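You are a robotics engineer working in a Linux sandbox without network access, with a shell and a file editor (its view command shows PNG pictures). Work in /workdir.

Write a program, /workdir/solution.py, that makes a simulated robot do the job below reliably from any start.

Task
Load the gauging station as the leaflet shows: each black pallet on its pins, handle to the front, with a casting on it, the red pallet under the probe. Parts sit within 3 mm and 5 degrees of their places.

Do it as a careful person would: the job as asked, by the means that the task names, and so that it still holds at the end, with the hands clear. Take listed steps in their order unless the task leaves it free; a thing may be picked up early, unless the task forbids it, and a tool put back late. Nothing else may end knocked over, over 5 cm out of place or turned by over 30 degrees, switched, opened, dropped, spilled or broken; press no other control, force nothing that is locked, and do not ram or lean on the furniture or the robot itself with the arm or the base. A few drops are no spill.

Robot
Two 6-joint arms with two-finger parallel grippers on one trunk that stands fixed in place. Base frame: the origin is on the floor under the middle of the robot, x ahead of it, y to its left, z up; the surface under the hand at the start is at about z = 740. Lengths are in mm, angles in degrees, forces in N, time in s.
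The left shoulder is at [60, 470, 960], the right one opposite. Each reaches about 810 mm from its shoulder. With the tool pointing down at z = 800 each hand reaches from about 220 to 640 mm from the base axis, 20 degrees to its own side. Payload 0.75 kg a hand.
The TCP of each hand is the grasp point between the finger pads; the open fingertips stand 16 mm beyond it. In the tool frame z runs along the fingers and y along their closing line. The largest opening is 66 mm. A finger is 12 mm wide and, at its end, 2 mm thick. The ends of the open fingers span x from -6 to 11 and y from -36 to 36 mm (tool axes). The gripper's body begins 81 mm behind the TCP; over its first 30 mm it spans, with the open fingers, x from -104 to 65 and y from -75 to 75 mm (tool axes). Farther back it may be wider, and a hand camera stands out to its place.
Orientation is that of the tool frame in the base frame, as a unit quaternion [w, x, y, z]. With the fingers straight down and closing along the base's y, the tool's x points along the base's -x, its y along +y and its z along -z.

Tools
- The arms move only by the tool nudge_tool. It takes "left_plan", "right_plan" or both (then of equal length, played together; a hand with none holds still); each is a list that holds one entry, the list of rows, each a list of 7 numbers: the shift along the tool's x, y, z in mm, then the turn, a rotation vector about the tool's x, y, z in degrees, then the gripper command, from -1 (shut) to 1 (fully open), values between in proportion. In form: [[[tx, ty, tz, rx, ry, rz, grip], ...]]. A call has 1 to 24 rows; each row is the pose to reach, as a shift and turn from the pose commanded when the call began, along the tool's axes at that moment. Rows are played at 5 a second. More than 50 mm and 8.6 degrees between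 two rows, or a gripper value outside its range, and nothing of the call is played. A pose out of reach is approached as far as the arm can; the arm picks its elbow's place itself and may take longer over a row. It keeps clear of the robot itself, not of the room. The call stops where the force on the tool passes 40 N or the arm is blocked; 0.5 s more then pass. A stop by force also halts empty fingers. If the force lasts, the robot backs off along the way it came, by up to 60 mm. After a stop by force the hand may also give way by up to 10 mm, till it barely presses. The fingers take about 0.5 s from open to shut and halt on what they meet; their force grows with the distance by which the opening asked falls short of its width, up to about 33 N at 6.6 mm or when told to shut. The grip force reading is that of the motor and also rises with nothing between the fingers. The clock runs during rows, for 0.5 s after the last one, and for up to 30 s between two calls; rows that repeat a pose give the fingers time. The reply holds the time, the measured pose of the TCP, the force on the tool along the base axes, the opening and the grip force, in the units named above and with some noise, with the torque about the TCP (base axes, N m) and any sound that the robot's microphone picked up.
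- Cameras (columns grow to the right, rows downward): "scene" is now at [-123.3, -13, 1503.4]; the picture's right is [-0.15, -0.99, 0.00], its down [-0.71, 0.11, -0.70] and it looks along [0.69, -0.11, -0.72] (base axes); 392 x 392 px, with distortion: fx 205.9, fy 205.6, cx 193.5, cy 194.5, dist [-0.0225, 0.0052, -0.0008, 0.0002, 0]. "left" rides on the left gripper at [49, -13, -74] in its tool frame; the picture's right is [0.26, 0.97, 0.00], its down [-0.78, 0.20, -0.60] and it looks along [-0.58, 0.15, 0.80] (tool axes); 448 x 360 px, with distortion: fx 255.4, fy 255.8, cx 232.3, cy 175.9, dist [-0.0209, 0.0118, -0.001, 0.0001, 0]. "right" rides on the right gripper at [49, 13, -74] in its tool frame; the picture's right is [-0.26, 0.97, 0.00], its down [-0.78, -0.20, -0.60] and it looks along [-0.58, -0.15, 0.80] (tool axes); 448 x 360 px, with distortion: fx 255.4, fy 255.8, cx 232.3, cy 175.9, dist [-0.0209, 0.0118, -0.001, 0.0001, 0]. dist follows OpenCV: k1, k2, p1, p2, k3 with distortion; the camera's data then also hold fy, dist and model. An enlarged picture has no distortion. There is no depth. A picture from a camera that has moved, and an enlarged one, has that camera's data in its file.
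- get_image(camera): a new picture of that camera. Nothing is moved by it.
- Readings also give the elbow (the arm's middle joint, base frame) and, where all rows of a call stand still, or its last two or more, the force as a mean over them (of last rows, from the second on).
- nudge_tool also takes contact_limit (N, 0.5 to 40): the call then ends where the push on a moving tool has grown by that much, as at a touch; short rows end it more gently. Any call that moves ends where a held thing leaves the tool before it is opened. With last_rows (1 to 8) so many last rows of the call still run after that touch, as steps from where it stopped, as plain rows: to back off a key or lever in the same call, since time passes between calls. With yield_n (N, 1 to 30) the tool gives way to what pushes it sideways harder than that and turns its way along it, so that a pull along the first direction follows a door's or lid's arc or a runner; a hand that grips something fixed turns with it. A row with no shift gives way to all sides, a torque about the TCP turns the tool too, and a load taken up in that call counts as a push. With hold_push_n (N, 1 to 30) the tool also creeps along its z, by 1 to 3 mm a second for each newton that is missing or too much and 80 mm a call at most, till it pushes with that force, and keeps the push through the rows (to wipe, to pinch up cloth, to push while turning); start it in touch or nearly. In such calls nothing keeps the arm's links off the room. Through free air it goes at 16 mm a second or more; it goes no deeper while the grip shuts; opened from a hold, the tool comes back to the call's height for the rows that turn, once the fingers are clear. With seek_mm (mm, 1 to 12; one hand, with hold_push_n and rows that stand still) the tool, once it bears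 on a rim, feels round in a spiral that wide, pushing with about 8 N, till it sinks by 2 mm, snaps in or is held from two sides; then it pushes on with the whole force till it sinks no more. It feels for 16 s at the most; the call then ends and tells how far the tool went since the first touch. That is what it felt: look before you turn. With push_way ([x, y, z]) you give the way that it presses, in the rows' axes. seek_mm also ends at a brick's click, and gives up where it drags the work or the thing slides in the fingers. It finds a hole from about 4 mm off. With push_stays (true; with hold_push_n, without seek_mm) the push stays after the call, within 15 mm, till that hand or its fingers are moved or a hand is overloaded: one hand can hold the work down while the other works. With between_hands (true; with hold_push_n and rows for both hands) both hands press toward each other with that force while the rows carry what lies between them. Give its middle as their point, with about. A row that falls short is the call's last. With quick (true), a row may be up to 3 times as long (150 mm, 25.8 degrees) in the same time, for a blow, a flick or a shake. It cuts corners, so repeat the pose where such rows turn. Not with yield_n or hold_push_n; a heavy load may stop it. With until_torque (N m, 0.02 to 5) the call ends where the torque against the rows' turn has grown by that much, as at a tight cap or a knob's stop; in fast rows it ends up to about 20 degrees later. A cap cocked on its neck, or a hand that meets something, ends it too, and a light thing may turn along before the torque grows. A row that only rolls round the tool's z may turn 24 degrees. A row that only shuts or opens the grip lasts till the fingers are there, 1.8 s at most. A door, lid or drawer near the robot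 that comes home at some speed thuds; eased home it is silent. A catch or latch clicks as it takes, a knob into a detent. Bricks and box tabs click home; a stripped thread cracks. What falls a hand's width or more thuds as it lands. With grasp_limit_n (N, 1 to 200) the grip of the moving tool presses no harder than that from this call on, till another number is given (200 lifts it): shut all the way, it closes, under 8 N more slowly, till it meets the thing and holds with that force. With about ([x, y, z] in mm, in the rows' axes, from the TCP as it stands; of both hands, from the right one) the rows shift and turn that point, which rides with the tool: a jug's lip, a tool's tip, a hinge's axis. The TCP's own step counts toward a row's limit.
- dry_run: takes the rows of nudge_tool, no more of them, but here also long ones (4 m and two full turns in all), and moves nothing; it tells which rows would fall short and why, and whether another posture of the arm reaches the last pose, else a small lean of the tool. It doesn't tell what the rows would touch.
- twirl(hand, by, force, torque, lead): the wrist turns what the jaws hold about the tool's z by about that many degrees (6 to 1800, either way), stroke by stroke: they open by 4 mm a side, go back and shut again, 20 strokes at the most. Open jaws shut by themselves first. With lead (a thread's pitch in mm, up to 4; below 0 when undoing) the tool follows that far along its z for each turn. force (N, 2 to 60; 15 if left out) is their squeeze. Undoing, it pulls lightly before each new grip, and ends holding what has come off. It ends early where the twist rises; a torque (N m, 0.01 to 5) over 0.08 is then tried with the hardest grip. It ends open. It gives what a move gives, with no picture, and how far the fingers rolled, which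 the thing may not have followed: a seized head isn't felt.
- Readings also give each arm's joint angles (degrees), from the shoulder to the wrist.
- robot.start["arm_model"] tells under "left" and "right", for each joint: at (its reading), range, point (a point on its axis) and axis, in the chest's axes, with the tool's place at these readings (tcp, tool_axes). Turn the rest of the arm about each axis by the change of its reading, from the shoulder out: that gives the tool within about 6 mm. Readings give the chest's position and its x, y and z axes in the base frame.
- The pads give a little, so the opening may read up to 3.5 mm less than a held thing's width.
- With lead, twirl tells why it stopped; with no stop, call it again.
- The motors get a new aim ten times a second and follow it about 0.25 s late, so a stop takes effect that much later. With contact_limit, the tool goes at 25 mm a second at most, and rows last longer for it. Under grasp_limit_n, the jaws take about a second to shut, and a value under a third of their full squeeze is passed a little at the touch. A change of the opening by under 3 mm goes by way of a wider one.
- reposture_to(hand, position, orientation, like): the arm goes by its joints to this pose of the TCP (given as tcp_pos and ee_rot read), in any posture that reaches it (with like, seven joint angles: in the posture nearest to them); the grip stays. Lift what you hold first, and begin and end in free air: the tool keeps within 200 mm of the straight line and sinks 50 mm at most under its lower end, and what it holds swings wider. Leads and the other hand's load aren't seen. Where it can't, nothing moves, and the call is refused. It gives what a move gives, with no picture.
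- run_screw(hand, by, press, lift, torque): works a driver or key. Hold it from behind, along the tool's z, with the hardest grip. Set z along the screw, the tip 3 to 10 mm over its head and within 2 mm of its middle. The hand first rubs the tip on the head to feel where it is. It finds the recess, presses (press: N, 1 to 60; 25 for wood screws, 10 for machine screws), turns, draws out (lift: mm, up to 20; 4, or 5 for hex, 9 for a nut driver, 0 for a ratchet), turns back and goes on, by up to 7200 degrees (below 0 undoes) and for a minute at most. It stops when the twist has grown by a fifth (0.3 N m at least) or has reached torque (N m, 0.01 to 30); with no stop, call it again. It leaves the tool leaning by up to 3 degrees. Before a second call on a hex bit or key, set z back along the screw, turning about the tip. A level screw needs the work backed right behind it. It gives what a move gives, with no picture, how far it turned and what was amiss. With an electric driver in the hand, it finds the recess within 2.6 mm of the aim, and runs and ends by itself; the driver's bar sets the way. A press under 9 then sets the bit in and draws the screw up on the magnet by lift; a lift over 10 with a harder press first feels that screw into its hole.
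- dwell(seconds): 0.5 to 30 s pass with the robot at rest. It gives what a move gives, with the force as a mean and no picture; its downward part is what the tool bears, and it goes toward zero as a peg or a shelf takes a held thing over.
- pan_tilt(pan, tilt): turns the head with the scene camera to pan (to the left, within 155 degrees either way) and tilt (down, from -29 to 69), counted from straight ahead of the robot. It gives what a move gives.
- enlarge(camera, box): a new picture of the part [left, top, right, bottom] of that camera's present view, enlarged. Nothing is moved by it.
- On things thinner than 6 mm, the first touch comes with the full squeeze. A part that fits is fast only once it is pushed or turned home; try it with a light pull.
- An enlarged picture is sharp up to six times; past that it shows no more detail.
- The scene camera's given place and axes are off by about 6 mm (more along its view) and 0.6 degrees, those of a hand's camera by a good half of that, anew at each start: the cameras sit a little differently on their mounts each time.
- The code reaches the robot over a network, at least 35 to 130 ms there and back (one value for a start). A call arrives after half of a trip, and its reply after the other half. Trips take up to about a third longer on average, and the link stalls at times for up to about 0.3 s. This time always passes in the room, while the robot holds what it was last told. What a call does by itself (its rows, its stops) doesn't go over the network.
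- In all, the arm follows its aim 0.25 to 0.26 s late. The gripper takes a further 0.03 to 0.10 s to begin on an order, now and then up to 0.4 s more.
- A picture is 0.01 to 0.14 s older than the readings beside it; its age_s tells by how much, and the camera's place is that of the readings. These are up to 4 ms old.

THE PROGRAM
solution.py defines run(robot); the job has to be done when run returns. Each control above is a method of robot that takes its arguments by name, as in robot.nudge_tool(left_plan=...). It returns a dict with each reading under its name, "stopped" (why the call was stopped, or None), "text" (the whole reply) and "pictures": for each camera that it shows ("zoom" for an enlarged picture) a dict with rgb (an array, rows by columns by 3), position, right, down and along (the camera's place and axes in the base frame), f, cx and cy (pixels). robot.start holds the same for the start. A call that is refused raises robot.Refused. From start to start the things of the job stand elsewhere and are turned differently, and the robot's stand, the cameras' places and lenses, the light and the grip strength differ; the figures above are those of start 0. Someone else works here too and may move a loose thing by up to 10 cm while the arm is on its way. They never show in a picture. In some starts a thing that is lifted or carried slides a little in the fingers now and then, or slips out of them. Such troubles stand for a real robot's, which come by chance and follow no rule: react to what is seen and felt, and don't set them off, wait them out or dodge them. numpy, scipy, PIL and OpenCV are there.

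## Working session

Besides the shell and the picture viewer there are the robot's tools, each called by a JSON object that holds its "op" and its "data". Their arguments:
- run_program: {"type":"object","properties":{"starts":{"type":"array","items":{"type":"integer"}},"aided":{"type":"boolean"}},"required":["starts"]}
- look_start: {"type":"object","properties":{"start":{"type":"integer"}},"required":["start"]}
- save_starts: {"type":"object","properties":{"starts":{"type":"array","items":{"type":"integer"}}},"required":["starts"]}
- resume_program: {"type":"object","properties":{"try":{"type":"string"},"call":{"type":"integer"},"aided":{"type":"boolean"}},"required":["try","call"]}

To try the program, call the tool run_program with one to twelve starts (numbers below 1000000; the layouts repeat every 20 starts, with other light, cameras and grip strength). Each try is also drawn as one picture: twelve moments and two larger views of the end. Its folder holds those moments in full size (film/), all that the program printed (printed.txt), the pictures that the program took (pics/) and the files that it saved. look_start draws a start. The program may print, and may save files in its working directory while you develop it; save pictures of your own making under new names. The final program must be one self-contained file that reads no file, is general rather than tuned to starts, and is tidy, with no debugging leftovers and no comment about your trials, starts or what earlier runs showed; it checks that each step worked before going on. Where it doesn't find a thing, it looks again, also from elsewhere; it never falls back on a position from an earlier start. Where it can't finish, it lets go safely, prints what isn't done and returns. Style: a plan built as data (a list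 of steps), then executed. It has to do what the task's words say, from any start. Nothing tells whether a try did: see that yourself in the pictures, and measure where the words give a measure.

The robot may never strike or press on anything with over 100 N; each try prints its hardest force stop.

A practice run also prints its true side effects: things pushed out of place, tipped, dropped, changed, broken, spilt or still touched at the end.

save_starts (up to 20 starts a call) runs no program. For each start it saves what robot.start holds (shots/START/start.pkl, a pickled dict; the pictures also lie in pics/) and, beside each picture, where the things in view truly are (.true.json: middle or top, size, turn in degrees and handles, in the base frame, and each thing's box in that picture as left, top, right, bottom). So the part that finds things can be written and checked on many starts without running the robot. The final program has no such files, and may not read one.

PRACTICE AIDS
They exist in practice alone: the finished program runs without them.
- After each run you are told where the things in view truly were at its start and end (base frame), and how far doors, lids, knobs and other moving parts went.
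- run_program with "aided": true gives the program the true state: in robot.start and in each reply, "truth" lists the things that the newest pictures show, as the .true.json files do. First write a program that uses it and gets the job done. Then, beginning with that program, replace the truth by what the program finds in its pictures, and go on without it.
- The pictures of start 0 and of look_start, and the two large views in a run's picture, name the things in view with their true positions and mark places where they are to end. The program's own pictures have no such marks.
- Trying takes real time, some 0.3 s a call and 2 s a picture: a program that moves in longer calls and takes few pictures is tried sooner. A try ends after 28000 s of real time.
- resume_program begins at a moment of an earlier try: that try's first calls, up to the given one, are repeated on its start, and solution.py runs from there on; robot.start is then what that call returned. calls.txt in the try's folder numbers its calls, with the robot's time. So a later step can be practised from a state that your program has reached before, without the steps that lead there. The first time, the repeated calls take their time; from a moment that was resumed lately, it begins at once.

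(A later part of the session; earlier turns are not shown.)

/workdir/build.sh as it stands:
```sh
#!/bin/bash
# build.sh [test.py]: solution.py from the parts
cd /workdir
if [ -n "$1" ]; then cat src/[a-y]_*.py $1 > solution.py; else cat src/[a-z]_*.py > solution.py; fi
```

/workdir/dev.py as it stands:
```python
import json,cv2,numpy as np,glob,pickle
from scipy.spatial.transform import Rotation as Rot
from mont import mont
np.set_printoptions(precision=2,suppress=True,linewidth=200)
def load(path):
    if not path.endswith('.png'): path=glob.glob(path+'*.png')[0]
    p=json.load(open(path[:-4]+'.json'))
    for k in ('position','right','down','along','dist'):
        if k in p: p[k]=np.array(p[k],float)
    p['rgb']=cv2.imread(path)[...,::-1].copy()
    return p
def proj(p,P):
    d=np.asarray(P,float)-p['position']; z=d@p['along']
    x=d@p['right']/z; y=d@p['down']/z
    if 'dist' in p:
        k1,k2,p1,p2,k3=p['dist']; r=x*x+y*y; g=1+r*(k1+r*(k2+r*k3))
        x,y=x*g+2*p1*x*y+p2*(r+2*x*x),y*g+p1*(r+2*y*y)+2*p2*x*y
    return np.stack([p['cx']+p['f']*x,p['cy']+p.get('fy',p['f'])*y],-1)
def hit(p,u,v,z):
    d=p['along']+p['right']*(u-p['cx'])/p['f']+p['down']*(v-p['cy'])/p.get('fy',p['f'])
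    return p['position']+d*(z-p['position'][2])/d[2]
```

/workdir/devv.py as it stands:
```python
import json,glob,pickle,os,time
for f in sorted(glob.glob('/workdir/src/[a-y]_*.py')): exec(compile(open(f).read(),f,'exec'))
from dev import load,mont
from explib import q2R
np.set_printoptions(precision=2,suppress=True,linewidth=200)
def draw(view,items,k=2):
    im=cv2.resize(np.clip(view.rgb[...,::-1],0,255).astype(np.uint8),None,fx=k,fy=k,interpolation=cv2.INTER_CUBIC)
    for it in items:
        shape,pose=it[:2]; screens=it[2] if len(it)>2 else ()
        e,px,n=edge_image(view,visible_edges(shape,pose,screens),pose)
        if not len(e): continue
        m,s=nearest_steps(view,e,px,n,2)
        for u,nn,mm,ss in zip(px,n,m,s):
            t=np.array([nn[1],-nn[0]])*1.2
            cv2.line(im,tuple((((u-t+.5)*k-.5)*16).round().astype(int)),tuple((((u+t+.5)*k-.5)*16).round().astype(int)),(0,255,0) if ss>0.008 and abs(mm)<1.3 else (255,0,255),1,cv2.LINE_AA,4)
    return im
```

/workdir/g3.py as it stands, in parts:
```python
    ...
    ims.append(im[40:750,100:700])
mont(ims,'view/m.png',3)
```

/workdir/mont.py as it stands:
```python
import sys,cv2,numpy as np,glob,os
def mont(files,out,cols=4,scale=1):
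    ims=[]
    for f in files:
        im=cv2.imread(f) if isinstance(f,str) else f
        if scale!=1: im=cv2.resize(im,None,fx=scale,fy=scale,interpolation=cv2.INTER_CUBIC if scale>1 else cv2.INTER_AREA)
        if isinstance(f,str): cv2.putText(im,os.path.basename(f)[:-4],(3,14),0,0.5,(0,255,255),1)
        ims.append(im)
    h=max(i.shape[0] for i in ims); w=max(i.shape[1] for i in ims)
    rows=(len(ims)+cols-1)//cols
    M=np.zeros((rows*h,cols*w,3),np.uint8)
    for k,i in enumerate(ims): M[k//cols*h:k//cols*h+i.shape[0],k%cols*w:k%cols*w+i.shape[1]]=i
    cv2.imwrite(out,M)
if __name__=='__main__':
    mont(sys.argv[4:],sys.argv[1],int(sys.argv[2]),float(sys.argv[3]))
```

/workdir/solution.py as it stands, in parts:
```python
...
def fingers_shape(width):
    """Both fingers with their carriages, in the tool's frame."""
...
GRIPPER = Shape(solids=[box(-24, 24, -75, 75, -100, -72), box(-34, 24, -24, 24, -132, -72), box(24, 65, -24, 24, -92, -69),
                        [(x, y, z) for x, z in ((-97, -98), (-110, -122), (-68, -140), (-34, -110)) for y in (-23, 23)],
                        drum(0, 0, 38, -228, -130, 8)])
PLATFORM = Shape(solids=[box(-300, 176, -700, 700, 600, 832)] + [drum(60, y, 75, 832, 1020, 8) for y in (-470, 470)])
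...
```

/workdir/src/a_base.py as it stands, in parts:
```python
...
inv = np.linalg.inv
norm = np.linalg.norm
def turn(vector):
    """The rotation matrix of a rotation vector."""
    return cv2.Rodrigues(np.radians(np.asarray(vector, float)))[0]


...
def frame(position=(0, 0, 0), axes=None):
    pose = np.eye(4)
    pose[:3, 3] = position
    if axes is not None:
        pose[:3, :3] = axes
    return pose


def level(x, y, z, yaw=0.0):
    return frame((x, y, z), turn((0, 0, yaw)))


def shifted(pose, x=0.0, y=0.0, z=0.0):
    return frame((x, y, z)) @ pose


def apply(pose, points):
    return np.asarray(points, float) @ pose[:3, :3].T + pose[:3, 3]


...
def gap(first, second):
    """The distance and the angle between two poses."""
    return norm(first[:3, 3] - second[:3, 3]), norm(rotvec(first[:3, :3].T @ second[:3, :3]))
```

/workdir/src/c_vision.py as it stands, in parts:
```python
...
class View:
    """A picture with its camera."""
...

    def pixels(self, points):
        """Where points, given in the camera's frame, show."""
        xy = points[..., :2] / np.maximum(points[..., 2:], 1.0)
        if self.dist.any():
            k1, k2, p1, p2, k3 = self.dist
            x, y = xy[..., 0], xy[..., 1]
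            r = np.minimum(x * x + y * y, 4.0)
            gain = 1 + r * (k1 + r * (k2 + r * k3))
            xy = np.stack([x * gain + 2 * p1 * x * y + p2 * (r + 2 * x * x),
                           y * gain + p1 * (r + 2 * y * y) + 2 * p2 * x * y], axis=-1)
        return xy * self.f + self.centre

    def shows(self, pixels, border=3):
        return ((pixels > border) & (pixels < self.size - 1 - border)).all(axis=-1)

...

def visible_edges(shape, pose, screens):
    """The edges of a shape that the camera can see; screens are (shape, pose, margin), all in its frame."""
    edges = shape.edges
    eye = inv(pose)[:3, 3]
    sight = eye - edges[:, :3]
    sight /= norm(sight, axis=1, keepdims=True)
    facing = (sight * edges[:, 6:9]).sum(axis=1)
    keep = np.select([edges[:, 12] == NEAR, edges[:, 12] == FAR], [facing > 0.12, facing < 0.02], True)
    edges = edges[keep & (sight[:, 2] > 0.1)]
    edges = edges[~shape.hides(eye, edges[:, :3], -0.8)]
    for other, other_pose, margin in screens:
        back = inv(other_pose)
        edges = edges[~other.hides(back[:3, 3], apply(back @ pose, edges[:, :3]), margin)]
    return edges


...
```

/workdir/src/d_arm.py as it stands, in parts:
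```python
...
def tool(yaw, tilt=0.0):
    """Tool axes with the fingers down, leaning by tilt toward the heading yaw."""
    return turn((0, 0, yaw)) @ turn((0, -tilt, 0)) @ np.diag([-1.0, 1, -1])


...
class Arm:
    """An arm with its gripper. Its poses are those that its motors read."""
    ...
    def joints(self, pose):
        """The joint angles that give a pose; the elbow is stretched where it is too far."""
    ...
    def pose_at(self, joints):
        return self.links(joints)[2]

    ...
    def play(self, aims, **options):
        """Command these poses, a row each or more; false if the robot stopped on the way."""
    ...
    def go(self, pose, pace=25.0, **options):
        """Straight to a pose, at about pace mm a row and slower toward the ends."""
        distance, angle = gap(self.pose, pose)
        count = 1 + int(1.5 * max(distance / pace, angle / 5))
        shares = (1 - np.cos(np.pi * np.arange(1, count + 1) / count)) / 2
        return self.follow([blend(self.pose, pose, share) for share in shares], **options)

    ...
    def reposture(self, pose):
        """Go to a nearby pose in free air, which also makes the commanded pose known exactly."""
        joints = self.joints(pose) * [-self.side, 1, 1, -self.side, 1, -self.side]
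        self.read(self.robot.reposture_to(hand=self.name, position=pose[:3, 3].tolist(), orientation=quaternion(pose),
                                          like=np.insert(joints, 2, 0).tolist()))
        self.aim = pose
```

```bash
cd /workdir && cat runs/015*/printed.txt
```

```text
[0.8 1.5 2.8 0.9 1.2 1.4 1.4 0.3 1.3 0.6 2.2 2.8] [-2.8 -0.4 -1.6 -0.4  1.3 -1.5  0.6 -0.6 -1.3  0.3  1.  -1.8] 0.28 [-0.18  0.55 -0.07 -0.34 -0.02 -0.22  0.09  2.95  0.71  0.15  0.11 -0.09]
[1.4 1.1 1.6 0.9 1.5 0.8 0.9 0.9 1.2 1.  1.  0.4] [ 1.5 -0.   0.5 -0.8  0.8  0.5 -1.   0.1 -0.2 -1.3  0.2 -0.5] 0.34 [-0.18  0.13 -0.19 -0.1  -0.12 -0.1   0.1   2.7   0.79  0.23  0.01 -0.05]
[1.4 1.7 1.6 1.4 1.7 0.3 0.6 0.9 1.8 0.2 1.8 1.3] [-0.9 -0.2 -1.   0.5  1.4 -1.  -2.4 -2.4 -1.2 -1.1 -0.2  0.3] 0.24 [-0.2   0.24  0.01 -0.11  0.04 -0.16  0.15  2.84  0.59  0.02  0.16  0.11]
[1.6 0.3 1.2 1.8 0.8 0.3 0.2 1.1 0.7 1.1 0.3 0.7] [ 1.7 -1.1 -1.1 -0.3  2.1 -0.9 -0.8 -0.4  1.5 -0.3 -0.1 -0.8] 0.21 [-0.14  0.32  0.08  0.01 -0.   -0.05  0.15  2.81  0.83  0.09  0.22  0.18]
[2.2 2.6 2.8 0.7 2.6 2.1 2.5 2.5 0.9 0.4 1.3 1.8] [-2.8 -3.3  0.4 -1.1  0.1  2.9  2.5  4.  -0.7 -4.2 -1.5  1.1] 0.38 [-0.2   0.37 -0.19 -0.35 -0.1  -0.16  0.14  2.84  0.9   0.2   0.23  0.06]
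[0.2 0.3 1.5 1.4 1.1 0.4 0.7 2.4 0.5 3.9 1.3 0.6] [ 0.1  0.8 -0.2 -0.1  1.3  0.4 -0.3  0.7  0.6  0.9  0.1  0.2] 0.26 [-0.17 -0.25 -0.04 -0.1  -0.24 -0.15  0.2   2.46  0.71  0.29  0.1   0.08]
[1.7 0.4 0.9 0.7 1.5 1.7 0.6 2.5 0.7 0.1 1.1 0.3] [-2.1 -0.1 -1.   0.5 -0.1  1.5 -2.1 -5.3 -2.  -0.6  0.2  0.4] 0.28 [-0.12  0.06  0.03 -0.12  0.07 -0.17  0.11  2.77  0.64  0.04  0.08  0.13]
[0.3 0.6 0.6 0.4 1.  0.9 1.5 0.9 0.8 1.1 0.8 1.7] [-0.4 -3.  -0.7  1.2 -0.2 -1.1 -0.6  0.1 -1.   0.8  0.1  0.3] 0.24 [-0.15  0.2   0.14  0.03  0.12 -0.14  0.17  2.84  0.7   0.14  0.04  0.1 ]
```

```bash
cd /workdir && cat > t8.py <<'E'
import pickle
def run(robot):
    L,R=Arm(robot,'left'),Arm(robot,'right'); log=[]
    orig=Arm.read
    def read(self,r): orig(self,r); self.raw={k:v for k,v in r.items() if k!='pictures'}
    Arm.read=read
    a=L; P=frame((300,480*a.side,1100),tool(0)); a.go(P,40); a.reposture(P)
    P=frame((500,50,940),tool(0,40))
    a.go(frame(P[:3,3]+[0,0,60],P[:3,:3]),40); a.go(P); A=a.aim; q0=a.joints(A)
    ramp=np.concatenate([np.arange(0,10),np.arange(10,-10,-1),np.arange(-10,1)])
    for mode in range(5):
        for s in ramp:
            if mode==0: T=a.pose_at(q0+s*np.array([0,0,.2,0,0,0]))
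            if mode==1: T=a.pose_at(q0+s*np.array([0,.3,0,0,0,0]))
            if mode==2: T=shifted(A,x=s*1.2*.72,y=-s*1.2*.69)
            if mode==3: T=shifted(A,z=s*3.)
            if mode==4: T=frame(A[:3,3],turn(s*.3*np.array([.69,.72,0]))@A[:3,:3])
            a.play([T]*2); log.append((mode,a.joints(a.aim),a.aim,a.pose,a.raw))
    pickle.dump(log,open('log.pkl','wb'))
E
./build.sh t8.py
cat > g4.py <<'E'
from devv import *
import matplotlib; matplotlib.use('Agg'); import matplotlib.pyplot as plt
log=pickle.load(open(sorted(glob.glob('runs/*/**/log.pkl',recursive=True))[-1],'rb'))
fig,ax=plt.subplots(5,5,figsize=(18,12))
c0=log[0][1]; A=log[0][2]
for m in range(5):
    L=[l for l in log if l[0]==m]
    c=np.array([l[1]-c0 for l in L]); j=np.array([np.delete(l[4]['left_joint angles'],2)*[-1,1,1,-1,1,-1]-c0 for l in L])
    for k,i in enumerate((1,2,4)): ax[m,k].plot(c[:,i],'.-'); ax[m,k].plot(j[:,i],'.-'); ax[m,k].set_title(f'mode {m} joint {i}'); ax[m,k].grid()
    for k,d in ((3,[.72,-.69,0]),(4,[0,0,1])):
        ax[m,k].plot([(l[2]-A)[:3,3]@d for l in L],'.-'); ax[m,k].plot([(l[3]-A)[:3,3]@d for l in L],'.-'); ax[m,k].grid()
plt.tight_layout(); plt.savefig('view/m.png',dpi=85)
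E
```

```text
(no output)
```

{"op": "run_program", "data": {"starts": [2]}}

```text
start 2: the program ran to its end; ended at 209 s after 209 calls; force stops 0; side effects: none; picture: runs/016_start2/film.png
truly, at the start (base frame, mm): small pallet middle [321.0, 175.0, 757.0], turned 177.0 degrees; small casting middle [325.0, -50.0, 754.0], turned -148.0 degrees; small pallet middle [510.0, 210.0, 757.0], turned 176.0 degrees; small casting middle [329.0, -160.0, 754.0], turned -52.0 degrees; small pallet middle [360.0, -468.0, 757.0], turned 29.0 degrees; small casting middle [340.0, -254.0, 754.0], turned -35.0 degrees; small master pallet middle [607.0, -471.0, 759.0], turned 80.0 degrees; casting tray middle [329.0, -160.0, 747.0], turned -86.0 degrees
truly, at the end (base frame, mm): small pallet middle [321.0, 175.0, 757.0], turned 177.0 degrees; small casting middle [325.0, -50.0, 754.0], turned -148.0 degrees; small pallet middle [510.0, 210.0, 757.0], turned 176.0 degrees; small casting middle [329.0, -160.0, 754.0], turned -52.0 degrees; small pallet middle [360.0, -468.0, 757.0], turned 29.0 degrees; small casting middle [340.0, -254.0, 754.0], turned -35.0 degrees; small master pallet middle [607.0, -471.0, 759.0], turned 80.0 degrees; casting tray middle [329.0, -160.0, 747.0], turned -86.0 degrees; leaflet middle [765.0, -114.0, 873.0], turned -86.0 degrees
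```

```bash
cd /workdir && python3 g4.py
```

```text
Traceback (most recent call last):
  File "/workdir/g4.py", line 2, in <module>
    import matplotlib; matplotlib.use('Agg'); import matplotlib.pyplot as plt
    ^^^^^^^^^^^^^^^^^
ModuleNotFoundError: No module named 'matplotlib'
```

View /workdir/view/m.png

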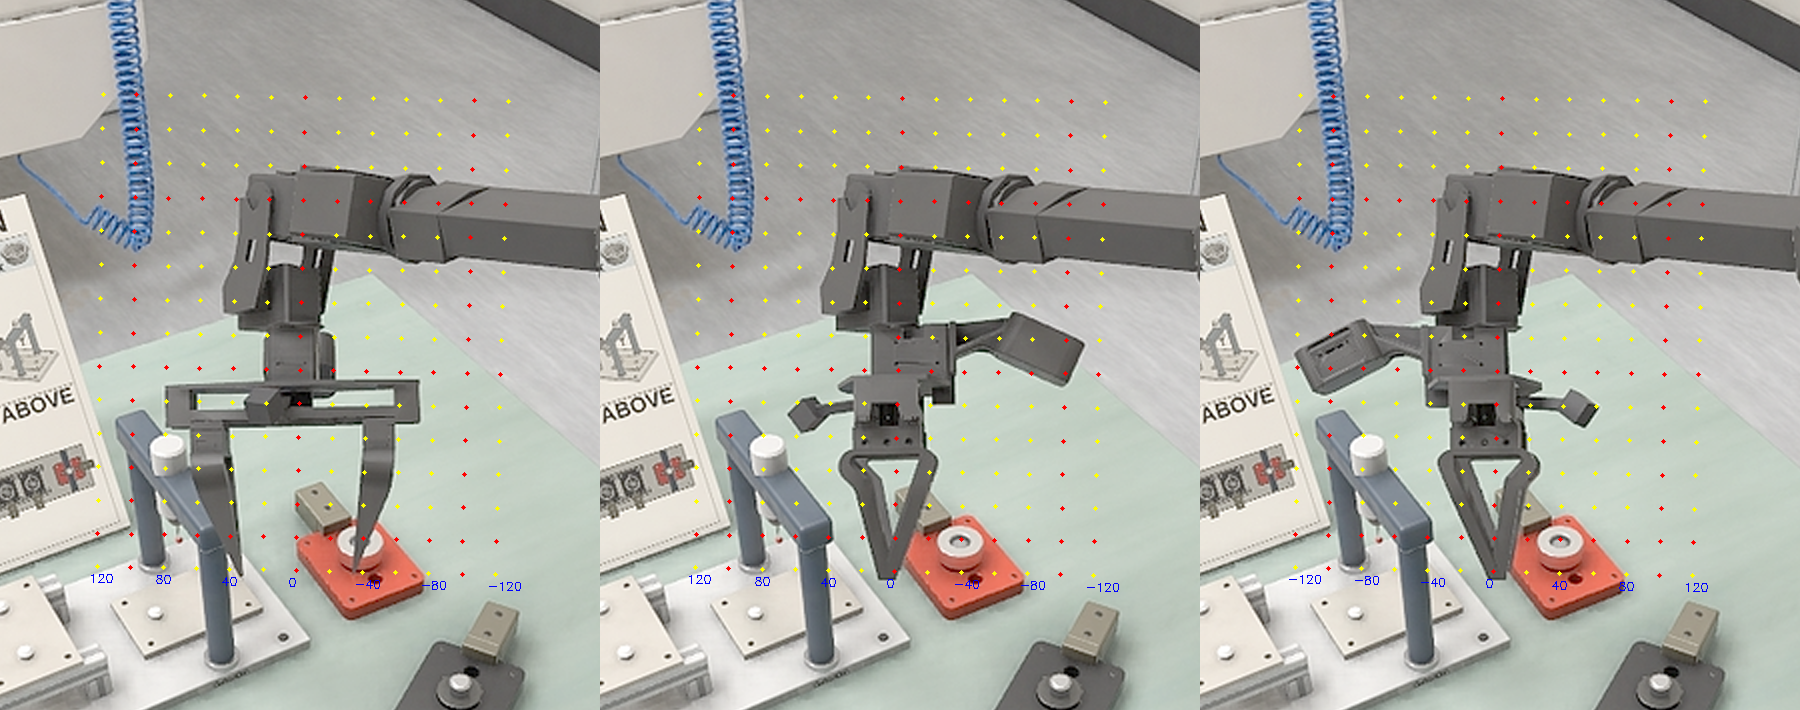

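```bash
cd /workdir && cat >> dev.py <<'E'
def plot(series,title='',w=330,h=210):
    im=np.full((h,w,3),255,np.uint8); lo=min(np.min(s) for s in series); hi=max(np.max(s) for s in series)+1e-6
    for s,c in zip(series,[(255,0,0),(0,0,255),(0,160,0),(0,0,0)]):
        p=np.column_stack([10+np.arange(len(s))*(w-20)/(len(s)-1),h-10-(np.array(s)-lo)/(hi-lo)*(h-30)]).round().astype(np.int32)
        cv2.polylines(im,[p],False,c,1,cv2.LINE_AA)
        for u in p: cv2.circle(im,tuple(u),2,c,-1)
    cv2.putText(im,f'{title} {lo:.2f}..{hi:.2f}',(5,14),0,.45,(0,0,0),1); cv2.rectangle(im,(0,0),(w-1,h-1),(0,0,0)); return im
E
cat > g4.py <<'E'
from devv import *
from dev import plot
log=pickle.load(open(sorted(glob.glob('runs/*/**/log.pkl',recursive=True))[-1],'rb'))
c0=log[0][1]; A=log[0][2]; ims=[]
for m in range(5):
    L=[l for l in log if l[0]==m]
    c=np.array([l[1]-c0 for l in L]); j=np.array([np.delete(l[4]['left_joint angles'],2)*[-1,1,1,-1,1,-1]-c0 for l in L])
    for k,i in enumerate((1,2,4)): ims.append(plot([c[:,i],j[:,i]],f'mode {m} joint {i}'))
    for k,d in (('rad',[.72,-.69,0]),('z',[0,0,1])): ims.append(plot([[(l[2]-A)[:3,3]@d for l in L],[(l[3]-A)[:3,3]@d for l in L]],k))
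mont(ims,'view/m.png',5)
E
python3 g4.py
```

```text
(no output)
```

View /workdir/view/m.png

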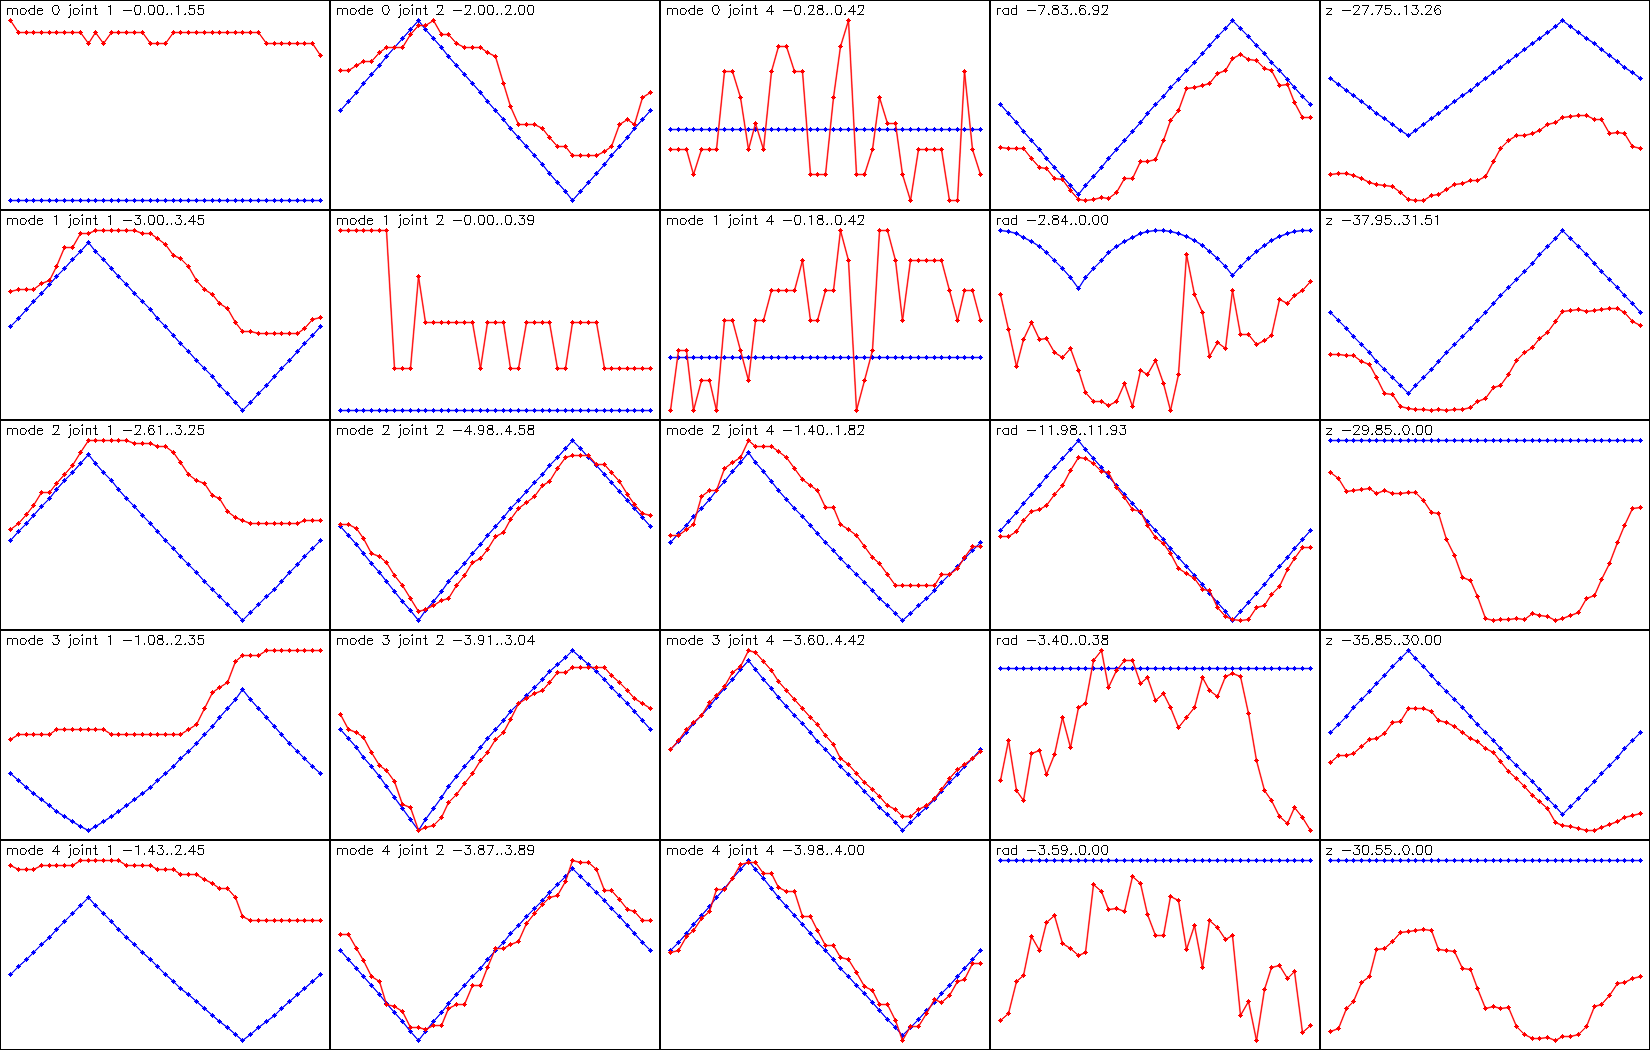

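```bash
cd /workdir && cat > t7.py <<'E'
V=[0]
_play=Arm.play
def play(self,aims,**o):
    if len(aims)>4 and V[0]>0:
        peak,ease=aims[-2],aims[-1]; body=aims[:-4]
        if V[0] in(1,3): aims=body+[peak]*3
        if V[0]==2:
            d=self.joints(ease)-self.joints(peak); q=self.joints(peak); b=self.pose_at(q+[0,np.sign(d[1])*.3,0,0,0,0])
            aims=body+[b,peak,b,peak,peak,peak]
    return _play(self,aims,**o)
Arm.play=play
def run(robot):
    np.set_printoptions(precision=2,suppress=True,linewidth=200)
    L,R=Arm(robot,'left'),Arm(robot,'right')
    for a in (L,R):
        P=frame((300,480*a.side,1100),tool(0)); a.go(P,40); a.reposture(P)
    for v in range(4):
      V[0]=v; A=[]; rng=np.random.default_rng(0)
      for a,P in ((L,frame((500,50,920),tool(0,40))),(R,frame((480,-250,1000),tool(20,25)))):
        a.go(frame(P[:3,3]+[0,0,60],P[:3,:3]),40); a.go(P); a.go(P)
        for k in range(16):
            down=k%4==3
            P=frame(a.pose[:3,3]+(rng.normal(0,1.5,3)+[0,0,3] if not down else [0,0,-10]),P[:3,:3])
            if v==3 and not down:
                for i in range(2):
                    e=P[:3,3]-a.pose[:3,3]; _play(a,[shifted(a.aim,e[0],e[1],0)]*2)
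            else: a.go(P)
            p=a.pose; 
            if k%4==0: a.read(robot.dwell(seconds=3))
            A.append([down,norm(p[:2,3]-P[:2,3]),abs(p[2,3]-P[2,3]),gap(p,P)[1],gap(p,a.pose)[0]*4])
      A=np.array(A); print(v,'corr',np.sqrt((A[A[:,0]==0,1:4]**2).mean(0)),'down',np.sqrt((A[A[:,0]==1,1:4]**2).mean(0)),'creep',A[:,4].mean().round(2))
E
./build.sh t7.py
```

```text
(no output)
```

{"op": "run_program", "data": {"starts": [1,2]}}

```text
start 1: the program ran to its end; ended at 397 s after 212 calls; force stops 0; side effects: none; picture: runs/017_start1/film.png
truly, at the start (base frame, mm): small pallet middle [253.0, 131.0, 757.0], turned -163.0 degrees; small casting middle [268.0, -90.0, 754.0], turned -71.0 degrees; small pallet middle [423.0, 218.0, 757.0], turned 152.0 degrees; small casting middle [268.0, -185.0, 754.0], turned -54.0 degrees; small pallet middle [246.0, -444.0, 757.0], turned 1.0 degrees; small casting middle [276.0, -280.0, 754.0], turned -37.0 degrees; small master pallet middle [442.0, -527.0, 759.0], turned 63.0 degrees; casting tray middle [268.0, -185.0, 747.0], turned -88.0 degrees; leaflet middle [681.0, 61.0, 873.0], turned -81.0 degrees
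truly, at the end (base frame, mm): small pallet middle [253.0, 131.0, 757.0], turned -163.0 degrees; small casting middle [268.0, -90.0, 754.0], turned -71.0 degrees; small pallet middle [423.0, 218.0, 757.0], turned 152.0 degrees; small casting middle [268.0, -185.0, 754.0], turned -54.0 degrees; small pallet middle [246.0, -444.0, 757.0], turned 1.0 degrees; small casting middle [276.0, -280.0, 754.0], turned -37.0 degrees; small master pallet middle [442.0, -527.0, 759.0], turned 63.0 degrees; leaflet middle [681.0, 61.0, 873.0], turned -81.0 degrees; casting tray middle [268.0, -185.0, 747.0], turned -88.0 degrees
0 corr [1.38 1.58 0.35] down [1.43 0.99 0.23] creep 0.81
1 corr [1.32 1.07 0.28] down [1.59 2.29 0.27] creep 1.93
2 corr [1.21 1.68 0.37] down [1.46 2.01 0.27] creep 1.34
3 corr [0.97 4.99 0.46] down [0.95 1.36 0.26] creep 0.96

start 2: the program ran to its end; ended at 388 s after 212 calls; force stops 0; side effects: none; picture: runs/017_start2/film.png
truly, at the start (base frame, mm): small pallet middle [321.0, 175.0, 757.0], turned 177.0 degrees; small casting middle [325.0, -50.0, 754.0], turned -148.0 degrees; small pallet middle [510.0, 210.0, 757.0], turned 176.0 degrees; small casting middle [329.0, -160.0, 754.0], turned -52.0 degrees; small pallet middle [360.0, -468.0, 757.0], turned 29.0 degrees; small casting middle [340.0, -254.0, 754.0], turned -35.0 degrees; small master pallet middle [607.0, -471.0, 759.0], turned 80.0 degrees; casting tray middle [329.0, -160.0, 747.0], turned -86.0 degrees
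truly, at the end (base frame, mm): small pallet middle [321.0, 175.0, 757.0], turned 177.0 degrees; small casting middle [325.0, -50.0, 754.0], turned -148.0 degrees; small pallet middle [510.0, 210.0, 757.0], turned 176.0 degrees; small casting middle [329.0, -160.0, 754.0], turned -52.0 degrees; small pallet middle [360.0, -468.0, 757.0], turned 29.0 degrees; small casting middle [340.0, -254.0, 754.0], turned -35.0 degrees; small master pallet middle [607.0, -471.0, 759.0], turned 80.0 degrees; casting tray middle [329.0, -160.0, 747.0], turned -86.0 degrees; leaflet middle [765.0, -114.0, 873.0], turned -86.0 degrees
0 corr [1.18 1.93 0.29] down [1.39 1.58 0.32] creep 0.61
1 corr [1.26 1.76 0.31] down [0.74 1.67 0.3 ] creep 1.38
2 corr [1.13 1.43 0.33] down [0.91 0.96 0.16] creep 1.38
3 corr [0.85 4.81 0.5 ] down [1.79 0.79 0.25] creep 0.92
```

```bash
cd /workdir
python3 - <<'E'
s=open('src/c_vision.py').read()
s=s.replace("edges = edges[keep & (sight[:, 2] > 0.1)]","edges = edges[keep & (np.abs(sight[:, 2]) > 0.1)]")
s=s.replace('''

def visible_edges(''','''

def mosaic(picture, parts, gain):
    """A view gain times as fine as a picture, with its enlarged parts set in."""
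    height, width = (round(gain * side) for side in picture["rgb"].shape[:2])
    whole = View(dict(picture, rgb=np.zeros((height, width, 3)), f=gain * picture["f"], fy=gain * picture["f"],
                      cx=(width - 1) / 2, cy=(height - 1) / 2, dist=np.zeros(5)))
    rays = np.ones((height, width, 3), np.float32)
    rays[..., :2] = (np.stack(np.meshgrid(np.arange(width), np.arange(height)), axis=-1) - whole.centre) / whole.f
    for view in map(View, [picture] + parts):
        pixels = view.pixels(rays).astype(np.float32)
        inside = view.shows(pixels, 0)
        whole.rgb[inside] = cv2.remap(view.rgb, pixels, None, cv2.INTER_CUBIC, borderMode=cv2.BORDER_REPLICATE)[inside]
    return whole


def visible_edges(''',1)
open('src/c_vision.py','w').write(s)
E
cat > g5.py <<'E'
from devv import *
from dev import hit
def sv(s):
    return mosaic(load(f'survey/{s}/pics/003'),[load(f'survey/{s}/pics/{n:03d}') for n in (10,4,5,6,7,8,9)],3.5)
if __name__=='__main__':
    t=time.time(); v=sv(1); print(time.time()-t)
    for n in range(3,11): p=load(f'survey/1/pics/{n:03d}'); print(p['f'],p['cx'],p['cy'],p['along'],p['position'])
    cv2.imwrite('view/m.png',v.rgb[380:880,100:1300,::-1])
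    print([t for t in json.load(open('shots/1/pics/000_scene.true.json'))][-1:] if 0 else open('shots/1/pics/000_scene.true.json').read()[-900:])
E
python3 g5.py
```

```text
6.4475367069244385
185.9 193.5 194.5 [ 0.64 -0.   -0.77] [-126.2   -0.1 1497.7]
735.4 449.2 257.7 [ 0.64 -0.   -0.77] [-126.2   -0.1 1497.7]
740.5 178.1 257.9 [ 0.64 -0.   -0.77] [-126.2   -0.1 1497.7]
734.8 -97.1 257.6 [ 0.64 -0.   -0.77] [-126.2   -0.1 1497.7]
639.3 462.4 102.8 [ 0.64 -0.   -0.77] [-126.2   -0.1 1497.7]
645.4 176.5 102.8 [ 0.64 -0.   -0.77] [-126.2   -0.1 1497.7]
638.4 -111.9 102.8 [ 0.64 -0.   -0.77] [-126.2   -0.1 1497.7]
254.7 188.2 186.2 [ 0.64 -0.   -0.77] [-126.2   -0.1 1497.7]
4.0], "box": [205, 197, 217, 209]}, {"name": "small pallet", "centre": [246.0, -444.0, 757.0], "size": [80.0, 148.0, 34.0], "yaw": 1.0, "tilt": 0, "foot_top_z": [740.0, 774.0], "box": [247, 189, 282, 205]}, {"name": "small casting", "centre": [276.0, -280.0, 754.0], "size": [56.0, 56.0, 20.0], "yaw": -37.0, "tilt": 0, "foot_top_z": [744.0, 764.0], "box": [224, 192, 236, 204]}, {"name": "small master pallet", "centre": [442.0, -527.0, 759.0], "size": [80.0, 148.0, 38.0], "yaw": 63.0, "tilt": 0, "foot_top_z": [740.0, 778.0], "box": [255, 151, 272, 177]}, {"name": "casting tray", "centre": [268.0, -185.0, 747.0], "size": [300.0, 100.0, 14.0], "yaw": -88.0, "tilt": 0, "foot_top_z": [740.0, 754.0], "box": [177, 189, 244, 220]}, {"name": "leaflet", "centre": [681.0, 61.0, 873.0], "size": [420.0, 193.0, 265.0], "yaw": -81.0, "tilt": 0, "foot_top_z": [740.0, 1005.0], "box": [88, 93, 190, 175]}]}[ WARN:0@7.506] global loadsave.cpp:1063 imwrite_ Unsupported depth image for selected encoder is fallbacked to CV_8U.
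```

View /workdir/view/m.png

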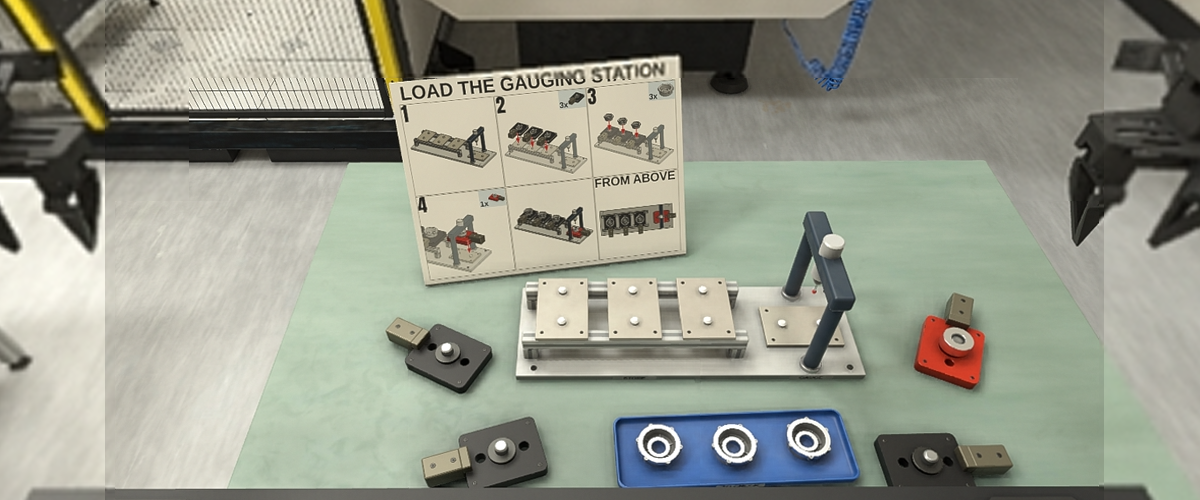

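```bash
cd /workdir && python3 - <<'E'
s=open('src/c_vision.py').read()
a=s.index("def mosaic("); b=s.index("def visible_edges(")
s=s[:a]+'''def mosaic(pictures, f, low, high):
    """Pictures from one place as one view, later ones on top; it spans the slopes from low to high."""
    width, height = (f * (high - low)).astype(int)
    whole = View(dict(pictures[0], rgb=np.zeros((height, width, 3)), f=f, fy=f, cx=-f * low[0], cy=-f * low[1],
                      dist=np.zeros(5)))
    for view in map(View, pictures):
        pixels, _ = cv2.initUndistortRectifyMap(view.matrix(), view.dist, None, whole.matrix(), (width, height), cv2.CV_32FC2)
        inside = cv2.inRange(pixels, (0, 0), (view.size - 1.0).tolist())
        cv2.copyTo(cv2.remap(view.rgb, pixels, None, cv2.INTER_CUBIC, borderMode=cv2.BORDER_REPLICATE), inside, whole.rgb)
    return whole


'''+s[b:]
s=s.replace('''    def pixels(self, points):''','''    def matrix(self):
        return np.array([[self.f[0], 0, self.centre[0]], [0, self.f[1], self.centre[1]], [0, 0, 1]])

    def pixels(self, points):''')
open('src/c_vision.py','w').write(s)
E
cat > g5.py <<'E'
from devv import *
def sv(s):
    return mosaic([load(f'survey/{s}/pics/{n:03d}') for n in (3,10,4,5,6,7,8,9)],700,np.array([-.85,-.55]),np.array([.85,.3]))
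def truth(s): return json.load(open(f'shots/{s}/pics/000_scene.true.json'))
if __name__=='__main__':
    t=time.time(); v=sv(1); print(time.time()-t,v.size)
    f=185.9*3.5; L=level(681,61,740,9)
    for u,z in(((388,80),1005),((681,57),1005),((424,284),740),((687,254),740)):
        d=v.pose[:3,:3]@[(u[0]+100-685.5)/f,(u[1]+380-685.5)/f,1]; P=v.pose[:3,3]+d*(z-v.pose[2,3])/d[2]; print(apply(inv(L),P))
    print(truth(0).keys())
E
python3 g5.py
```

```text
Traceback (most recent call last):
  File "/workdir/g5.py", line 6, in <module>
    t=time.time(); v=sv(1); print(time.time()-t,v.size)
                     ~~^^^
  File "/workdir/g5.py", line 3, in sv
    return mosaic([load(f'survey/{s}/pics/{n:03d}') for n in (3,10,4,5,6,7,8,9)],700,np.array([-.85,-.55]),np.array([.85,.3]))
  File "/workdir/src/c_vision.py", line 50, in mosaic
    inside = cv2.inRange(pixels, (0, 0), (view.size - 1.0).tolist())
cv2.error: OpenCV(4.12.0) :-1: error: (-5:Bad argument) in function 'inRange'
> Overload resolution failed:
>  - upperb is not a numpy array, neither a scalar
>  - Expected Ptr<cv::UMat> for argument 'upperb'
```

```bash
cd /workdir && sed -i 's/(view.size - 1.0).tolist())/tuple(view.size - 1.0))/' src/c_vision.py && python3 g5.py
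```

```text
0.5134570598602295 [1190  595]
[ 50.77 207.56 265.  ]
[  46.12 -211.44  265.  ]
[-95.28 207.8    0.  ]
[ -96.55 -215.25    0.  ]
dict_keys(['time_s', 'things'])
```

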